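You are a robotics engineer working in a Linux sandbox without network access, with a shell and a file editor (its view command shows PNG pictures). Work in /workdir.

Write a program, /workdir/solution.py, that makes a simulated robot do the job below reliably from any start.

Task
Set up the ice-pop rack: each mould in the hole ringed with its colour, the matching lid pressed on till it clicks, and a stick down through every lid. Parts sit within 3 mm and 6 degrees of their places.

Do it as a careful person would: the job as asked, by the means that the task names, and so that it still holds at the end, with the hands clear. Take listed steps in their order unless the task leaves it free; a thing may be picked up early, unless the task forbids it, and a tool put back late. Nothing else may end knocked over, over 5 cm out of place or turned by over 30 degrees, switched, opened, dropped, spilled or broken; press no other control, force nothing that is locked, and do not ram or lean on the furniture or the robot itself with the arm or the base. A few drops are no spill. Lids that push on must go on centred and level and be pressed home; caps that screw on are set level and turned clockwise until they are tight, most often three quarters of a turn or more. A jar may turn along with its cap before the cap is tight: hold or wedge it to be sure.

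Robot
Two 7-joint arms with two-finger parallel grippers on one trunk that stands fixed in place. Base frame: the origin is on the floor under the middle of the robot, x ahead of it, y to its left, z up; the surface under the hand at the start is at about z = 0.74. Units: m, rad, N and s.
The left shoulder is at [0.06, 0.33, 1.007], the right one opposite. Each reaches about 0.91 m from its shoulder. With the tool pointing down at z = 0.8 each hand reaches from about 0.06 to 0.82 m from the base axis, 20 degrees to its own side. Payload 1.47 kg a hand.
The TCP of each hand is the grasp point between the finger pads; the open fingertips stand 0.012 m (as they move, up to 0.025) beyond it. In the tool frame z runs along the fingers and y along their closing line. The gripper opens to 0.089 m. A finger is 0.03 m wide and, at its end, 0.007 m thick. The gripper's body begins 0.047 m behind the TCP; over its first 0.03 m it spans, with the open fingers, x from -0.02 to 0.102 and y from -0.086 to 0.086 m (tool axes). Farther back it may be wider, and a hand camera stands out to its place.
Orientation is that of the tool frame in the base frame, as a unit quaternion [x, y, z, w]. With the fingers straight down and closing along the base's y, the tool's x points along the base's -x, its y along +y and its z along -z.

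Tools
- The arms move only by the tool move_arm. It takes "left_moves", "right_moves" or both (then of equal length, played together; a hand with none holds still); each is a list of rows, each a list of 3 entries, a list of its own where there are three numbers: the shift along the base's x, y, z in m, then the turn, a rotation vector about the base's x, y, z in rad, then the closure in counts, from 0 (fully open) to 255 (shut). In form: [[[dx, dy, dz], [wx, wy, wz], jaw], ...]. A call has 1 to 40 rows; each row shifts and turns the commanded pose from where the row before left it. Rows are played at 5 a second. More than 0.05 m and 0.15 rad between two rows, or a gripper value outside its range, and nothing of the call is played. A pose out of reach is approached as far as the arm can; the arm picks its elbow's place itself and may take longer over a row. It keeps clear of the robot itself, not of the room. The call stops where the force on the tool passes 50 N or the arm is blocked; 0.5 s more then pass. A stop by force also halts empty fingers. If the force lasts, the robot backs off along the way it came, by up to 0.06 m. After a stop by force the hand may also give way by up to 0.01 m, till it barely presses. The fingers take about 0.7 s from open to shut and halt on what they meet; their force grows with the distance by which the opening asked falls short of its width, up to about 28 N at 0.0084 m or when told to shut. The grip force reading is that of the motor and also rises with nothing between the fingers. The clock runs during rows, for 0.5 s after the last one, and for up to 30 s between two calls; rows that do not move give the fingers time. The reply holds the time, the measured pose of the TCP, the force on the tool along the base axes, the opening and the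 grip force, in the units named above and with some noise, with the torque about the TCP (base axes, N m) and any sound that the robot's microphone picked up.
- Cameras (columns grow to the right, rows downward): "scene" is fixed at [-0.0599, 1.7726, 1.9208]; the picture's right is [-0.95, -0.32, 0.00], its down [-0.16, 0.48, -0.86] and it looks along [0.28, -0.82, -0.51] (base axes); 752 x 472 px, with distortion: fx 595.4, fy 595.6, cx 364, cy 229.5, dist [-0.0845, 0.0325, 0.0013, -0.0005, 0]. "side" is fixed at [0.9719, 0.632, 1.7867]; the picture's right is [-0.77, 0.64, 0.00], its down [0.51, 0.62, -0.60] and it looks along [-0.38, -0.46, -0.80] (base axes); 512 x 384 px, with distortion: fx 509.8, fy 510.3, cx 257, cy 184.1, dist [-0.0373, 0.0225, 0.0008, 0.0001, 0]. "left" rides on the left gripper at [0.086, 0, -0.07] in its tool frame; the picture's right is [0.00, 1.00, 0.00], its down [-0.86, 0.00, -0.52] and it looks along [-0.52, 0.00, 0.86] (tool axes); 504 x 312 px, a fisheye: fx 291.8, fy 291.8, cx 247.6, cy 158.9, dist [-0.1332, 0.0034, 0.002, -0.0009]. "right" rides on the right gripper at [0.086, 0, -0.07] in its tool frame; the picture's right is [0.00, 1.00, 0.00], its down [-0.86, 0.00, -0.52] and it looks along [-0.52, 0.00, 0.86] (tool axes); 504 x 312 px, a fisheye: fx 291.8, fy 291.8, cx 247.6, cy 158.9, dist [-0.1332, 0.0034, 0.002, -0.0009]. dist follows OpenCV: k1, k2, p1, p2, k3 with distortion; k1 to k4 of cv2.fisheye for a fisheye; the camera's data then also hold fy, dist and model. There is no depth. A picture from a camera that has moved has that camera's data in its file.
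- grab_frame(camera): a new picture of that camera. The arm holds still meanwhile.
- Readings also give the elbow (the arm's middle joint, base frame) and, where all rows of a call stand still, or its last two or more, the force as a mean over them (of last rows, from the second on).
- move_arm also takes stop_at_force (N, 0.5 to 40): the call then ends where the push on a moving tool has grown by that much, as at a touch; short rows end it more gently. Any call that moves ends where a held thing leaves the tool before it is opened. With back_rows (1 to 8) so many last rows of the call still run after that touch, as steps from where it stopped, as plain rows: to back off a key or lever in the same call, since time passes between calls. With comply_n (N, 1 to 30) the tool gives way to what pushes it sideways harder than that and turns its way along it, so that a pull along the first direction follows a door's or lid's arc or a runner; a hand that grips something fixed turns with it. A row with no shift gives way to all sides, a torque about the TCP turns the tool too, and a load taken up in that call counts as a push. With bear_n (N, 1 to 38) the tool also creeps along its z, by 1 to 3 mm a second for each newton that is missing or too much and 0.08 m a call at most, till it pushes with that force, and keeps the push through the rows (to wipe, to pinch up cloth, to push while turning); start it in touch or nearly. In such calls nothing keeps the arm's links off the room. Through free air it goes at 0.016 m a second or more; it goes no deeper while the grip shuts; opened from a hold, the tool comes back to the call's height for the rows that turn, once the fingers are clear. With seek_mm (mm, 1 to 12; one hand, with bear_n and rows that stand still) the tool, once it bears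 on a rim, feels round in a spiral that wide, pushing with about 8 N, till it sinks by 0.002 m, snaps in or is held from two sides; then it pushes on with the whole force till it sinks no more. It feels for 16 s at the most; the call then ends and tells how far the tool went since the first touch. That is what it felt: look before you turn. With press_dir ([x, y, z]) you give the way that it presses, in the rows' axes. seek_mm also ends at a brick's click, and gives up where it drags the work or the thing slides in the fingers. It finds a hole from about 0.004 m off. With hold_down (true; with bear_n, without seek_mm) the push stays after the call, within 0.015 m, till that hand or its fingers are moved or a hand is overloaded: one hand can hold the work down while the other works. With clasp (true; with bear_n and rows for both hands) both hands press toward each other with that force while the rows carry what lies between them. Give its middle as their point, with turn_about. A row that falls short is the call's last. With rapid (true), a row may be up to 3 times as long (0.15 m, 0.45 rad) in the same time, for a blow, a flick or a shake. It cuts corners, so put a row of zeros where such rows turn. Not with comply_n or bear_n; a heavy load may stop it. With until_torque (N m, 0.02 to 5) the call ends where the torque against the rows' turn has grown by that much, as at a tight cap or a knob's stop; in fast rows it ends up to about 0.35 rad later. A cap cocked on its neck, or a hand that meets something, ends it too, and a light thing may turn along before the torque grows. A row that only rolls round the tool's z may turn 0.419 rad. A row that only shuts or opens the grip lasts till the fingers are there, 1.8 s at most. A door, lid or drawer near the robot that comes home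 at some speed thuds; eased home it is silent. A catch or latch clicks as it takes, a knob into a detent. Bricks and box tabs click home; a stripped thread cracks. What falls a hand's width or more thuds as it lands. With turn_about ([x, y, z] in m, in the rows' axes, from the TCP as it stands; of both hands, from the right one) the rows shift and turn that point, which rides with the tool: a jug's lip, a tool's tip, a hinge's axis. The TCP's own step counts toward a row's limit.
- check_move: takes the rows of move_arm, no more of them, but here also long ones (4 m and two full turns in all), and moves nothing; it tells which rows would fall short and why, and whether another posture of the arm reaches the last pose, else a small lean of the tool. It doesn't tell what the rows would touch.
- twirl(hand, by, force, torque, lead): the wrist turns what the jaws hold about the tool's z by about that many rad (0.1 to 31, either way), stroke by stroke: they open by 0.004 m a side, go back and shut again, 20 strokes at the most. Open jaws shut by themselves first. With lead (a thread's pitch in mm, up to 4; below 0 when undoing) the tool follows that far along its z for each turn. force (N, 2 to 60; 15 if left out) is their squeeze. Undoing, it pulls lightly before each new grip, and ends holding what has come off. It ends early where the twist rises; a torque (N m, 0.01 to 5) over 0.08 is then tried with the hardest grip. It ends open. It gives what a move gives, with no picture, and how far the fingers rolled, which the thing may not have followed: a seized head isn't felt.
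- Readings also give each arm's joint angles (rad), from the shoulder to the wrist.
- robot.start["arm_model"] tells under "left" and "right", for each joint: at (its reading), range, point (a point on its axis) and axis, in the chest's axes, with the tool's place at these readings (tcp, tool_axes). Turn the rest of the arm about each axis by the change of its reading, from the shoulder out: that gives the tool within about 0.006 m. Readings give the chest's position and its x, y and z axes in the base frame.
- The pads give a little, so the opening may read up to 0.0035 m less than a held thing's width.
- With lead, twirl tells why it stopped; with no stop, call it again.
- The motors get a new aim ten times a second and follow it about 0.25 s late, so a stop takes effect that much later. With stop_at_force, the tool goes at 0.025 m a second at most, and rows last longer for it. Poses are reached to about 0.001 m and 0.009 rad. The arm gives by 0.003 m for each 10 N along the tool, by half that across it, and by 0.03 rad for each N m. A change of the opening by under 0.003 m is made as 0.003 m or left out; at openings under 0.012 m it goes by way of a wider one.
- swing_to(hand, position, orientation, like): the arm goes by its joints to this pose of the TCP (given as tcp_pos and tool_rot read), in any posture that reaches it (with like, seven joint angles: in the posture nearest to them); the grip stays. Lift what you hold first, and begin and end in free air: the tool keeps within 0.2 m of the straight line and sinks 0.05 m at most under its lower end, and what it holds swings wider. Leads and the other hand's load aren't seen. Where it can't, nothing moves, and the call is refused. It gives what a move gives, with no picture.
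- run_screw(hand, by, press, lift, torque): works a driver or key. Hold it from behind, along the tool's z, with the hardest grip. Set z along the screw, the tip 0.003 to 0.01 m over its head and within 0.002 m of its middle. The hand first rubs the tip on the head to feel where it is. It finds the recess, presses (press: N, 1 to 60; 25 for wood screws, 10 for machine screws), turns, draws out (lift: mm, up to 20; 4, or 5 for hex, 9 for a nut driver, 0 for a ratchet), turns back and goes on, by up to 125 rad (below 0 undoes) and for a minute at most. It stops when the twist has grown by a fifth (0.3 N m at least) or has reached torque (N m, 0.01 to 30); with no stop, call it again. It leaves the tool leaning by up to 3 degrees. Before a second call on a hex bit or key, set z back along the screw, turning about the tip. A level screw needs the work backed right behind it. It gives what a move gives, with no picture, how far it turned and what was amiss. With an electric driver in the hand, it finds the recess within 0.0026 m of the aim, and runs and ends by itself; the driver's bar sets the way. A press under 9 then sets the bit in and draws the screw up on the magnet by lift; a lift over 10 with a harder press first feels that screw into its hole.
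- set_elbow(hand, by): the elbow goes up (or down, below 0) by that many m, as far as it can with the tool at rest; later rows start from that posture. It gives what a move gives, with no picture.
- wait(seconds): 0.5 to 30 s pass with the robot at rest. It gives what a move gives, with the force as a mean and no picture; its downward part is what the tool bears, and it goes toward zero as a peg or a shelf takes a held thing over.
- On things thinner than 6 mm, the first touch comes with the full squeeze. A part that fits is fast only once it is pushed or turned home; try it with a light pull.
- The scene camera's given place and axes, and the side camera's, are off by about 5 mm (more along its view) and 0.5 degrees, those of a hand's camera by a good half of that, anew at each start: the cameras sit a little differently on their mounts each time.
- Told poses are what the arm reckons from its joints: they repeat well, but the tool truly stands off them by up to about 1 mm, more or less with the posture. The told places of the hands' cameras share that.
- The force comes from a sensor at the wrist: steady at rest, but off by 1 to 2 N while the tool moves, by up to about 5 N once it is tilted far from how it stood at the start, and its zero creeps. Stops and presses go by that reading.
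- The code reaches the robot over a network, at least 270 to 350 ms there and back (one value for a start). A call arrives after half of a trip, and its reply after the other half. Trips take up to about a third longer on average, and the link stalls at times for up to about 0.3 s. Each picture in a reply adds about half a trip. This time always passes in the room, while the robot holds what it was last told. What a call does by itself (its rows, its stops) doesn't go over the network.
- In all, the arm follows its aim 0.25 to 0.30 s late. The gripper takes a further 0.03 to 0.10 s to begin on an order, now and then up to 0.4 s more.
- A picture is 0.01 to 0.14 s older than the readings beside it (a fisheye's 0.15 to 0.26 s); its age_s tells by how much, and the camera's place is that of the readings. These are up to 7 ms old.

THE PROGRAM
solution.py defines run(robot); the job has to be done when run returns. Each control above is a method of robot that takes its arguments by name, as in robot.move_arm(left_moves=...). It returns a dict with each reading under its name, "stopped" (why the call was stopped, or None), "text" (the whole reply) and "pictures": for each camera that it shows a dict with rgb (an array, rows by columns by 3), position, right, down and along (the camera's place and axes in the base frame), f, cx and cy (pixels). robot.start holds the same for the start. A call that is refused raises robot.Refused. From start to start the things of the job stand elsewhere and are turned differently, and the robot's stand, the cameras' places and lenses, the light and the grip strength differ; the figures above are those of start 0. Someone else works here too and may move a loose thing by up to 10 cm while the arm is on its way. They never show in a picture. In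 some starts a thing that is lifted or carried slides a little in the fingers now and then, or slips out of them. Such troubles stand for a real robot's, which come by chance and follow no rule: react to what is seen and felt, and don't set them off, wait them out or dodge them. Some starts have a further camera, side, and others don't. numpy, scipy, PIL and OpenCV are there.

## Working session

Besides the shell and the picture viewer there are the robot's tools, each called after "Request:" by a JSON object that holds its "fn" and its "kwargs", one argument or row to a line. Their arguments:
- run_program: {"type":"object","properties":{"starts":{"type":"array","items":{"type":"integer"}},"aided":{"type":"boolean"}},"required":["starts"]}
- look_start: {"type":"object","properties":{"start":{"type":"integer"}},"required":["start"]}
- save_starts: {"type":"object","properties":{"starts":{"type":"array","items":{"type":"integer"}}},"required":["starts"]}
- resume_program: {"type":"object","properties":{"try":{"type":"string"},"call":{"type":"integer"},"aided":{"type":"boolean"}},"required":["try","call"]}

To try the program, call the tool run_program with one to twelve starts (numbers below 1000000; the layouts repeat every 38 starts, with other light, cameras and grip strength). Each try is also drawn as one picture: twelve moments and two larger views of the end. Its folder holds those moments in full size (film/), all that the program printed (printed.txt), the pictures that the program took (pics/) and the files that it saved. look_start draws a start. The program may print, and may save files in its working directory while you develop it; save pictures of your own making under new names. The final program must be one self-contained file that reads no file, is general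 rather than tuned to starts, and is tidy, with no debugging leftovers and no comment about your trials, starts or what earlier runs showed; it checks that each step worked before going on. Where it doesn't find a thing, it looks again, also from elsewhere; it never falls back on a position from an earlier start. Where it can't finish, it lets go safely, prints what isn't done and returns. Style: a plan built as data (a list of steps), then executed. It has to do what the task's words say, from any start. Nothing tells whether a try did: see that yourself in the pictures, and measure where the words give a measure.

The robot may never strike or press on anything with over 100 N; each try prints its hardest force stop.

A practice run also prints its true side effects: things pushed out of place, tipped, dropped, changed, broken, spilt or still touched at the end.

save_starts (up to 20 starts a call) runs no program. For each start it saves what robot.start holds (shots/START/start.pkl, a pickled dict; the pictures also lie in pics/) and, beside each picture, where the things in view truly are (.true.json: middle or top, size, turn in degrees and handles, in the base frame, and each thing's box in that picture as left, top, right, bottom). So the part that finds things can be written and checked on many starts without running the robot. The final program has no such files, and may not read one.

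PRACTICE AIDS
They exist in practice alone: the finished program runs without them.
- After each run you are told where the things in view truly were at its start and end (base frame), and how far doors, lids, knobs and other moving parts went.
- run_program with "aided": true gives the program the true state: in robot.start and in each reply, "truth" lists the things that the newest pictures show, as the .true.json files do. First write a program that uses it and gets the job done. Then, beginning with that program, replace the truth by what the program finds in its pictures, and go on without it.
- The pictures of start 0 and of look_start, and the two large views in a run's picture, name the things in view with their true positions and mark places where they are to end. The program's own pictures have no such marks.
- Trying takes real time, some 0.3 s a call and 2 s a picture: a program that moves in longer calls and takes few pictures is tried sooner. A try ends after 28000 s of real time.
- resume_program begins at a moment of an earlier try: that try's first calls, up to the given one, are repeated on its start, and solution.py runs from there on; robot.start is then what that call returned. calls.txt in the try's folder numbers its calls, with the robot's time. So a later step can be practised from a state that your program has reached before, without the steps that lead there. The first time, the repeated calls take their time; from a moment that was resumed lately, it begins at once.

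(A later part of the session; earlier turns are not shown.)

View /workdir/v/a.png

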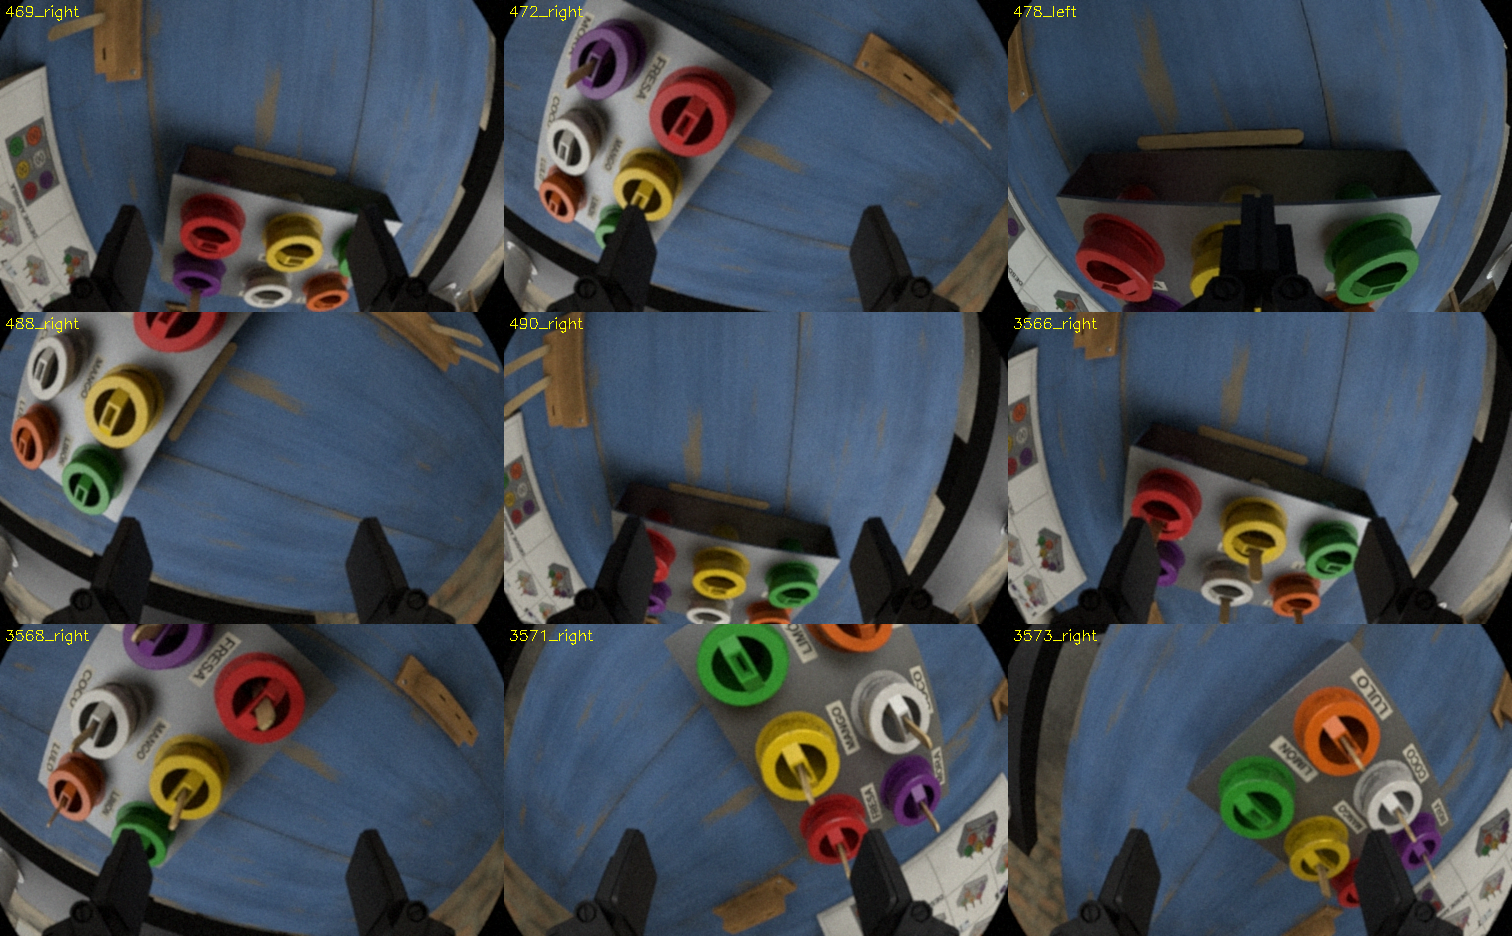

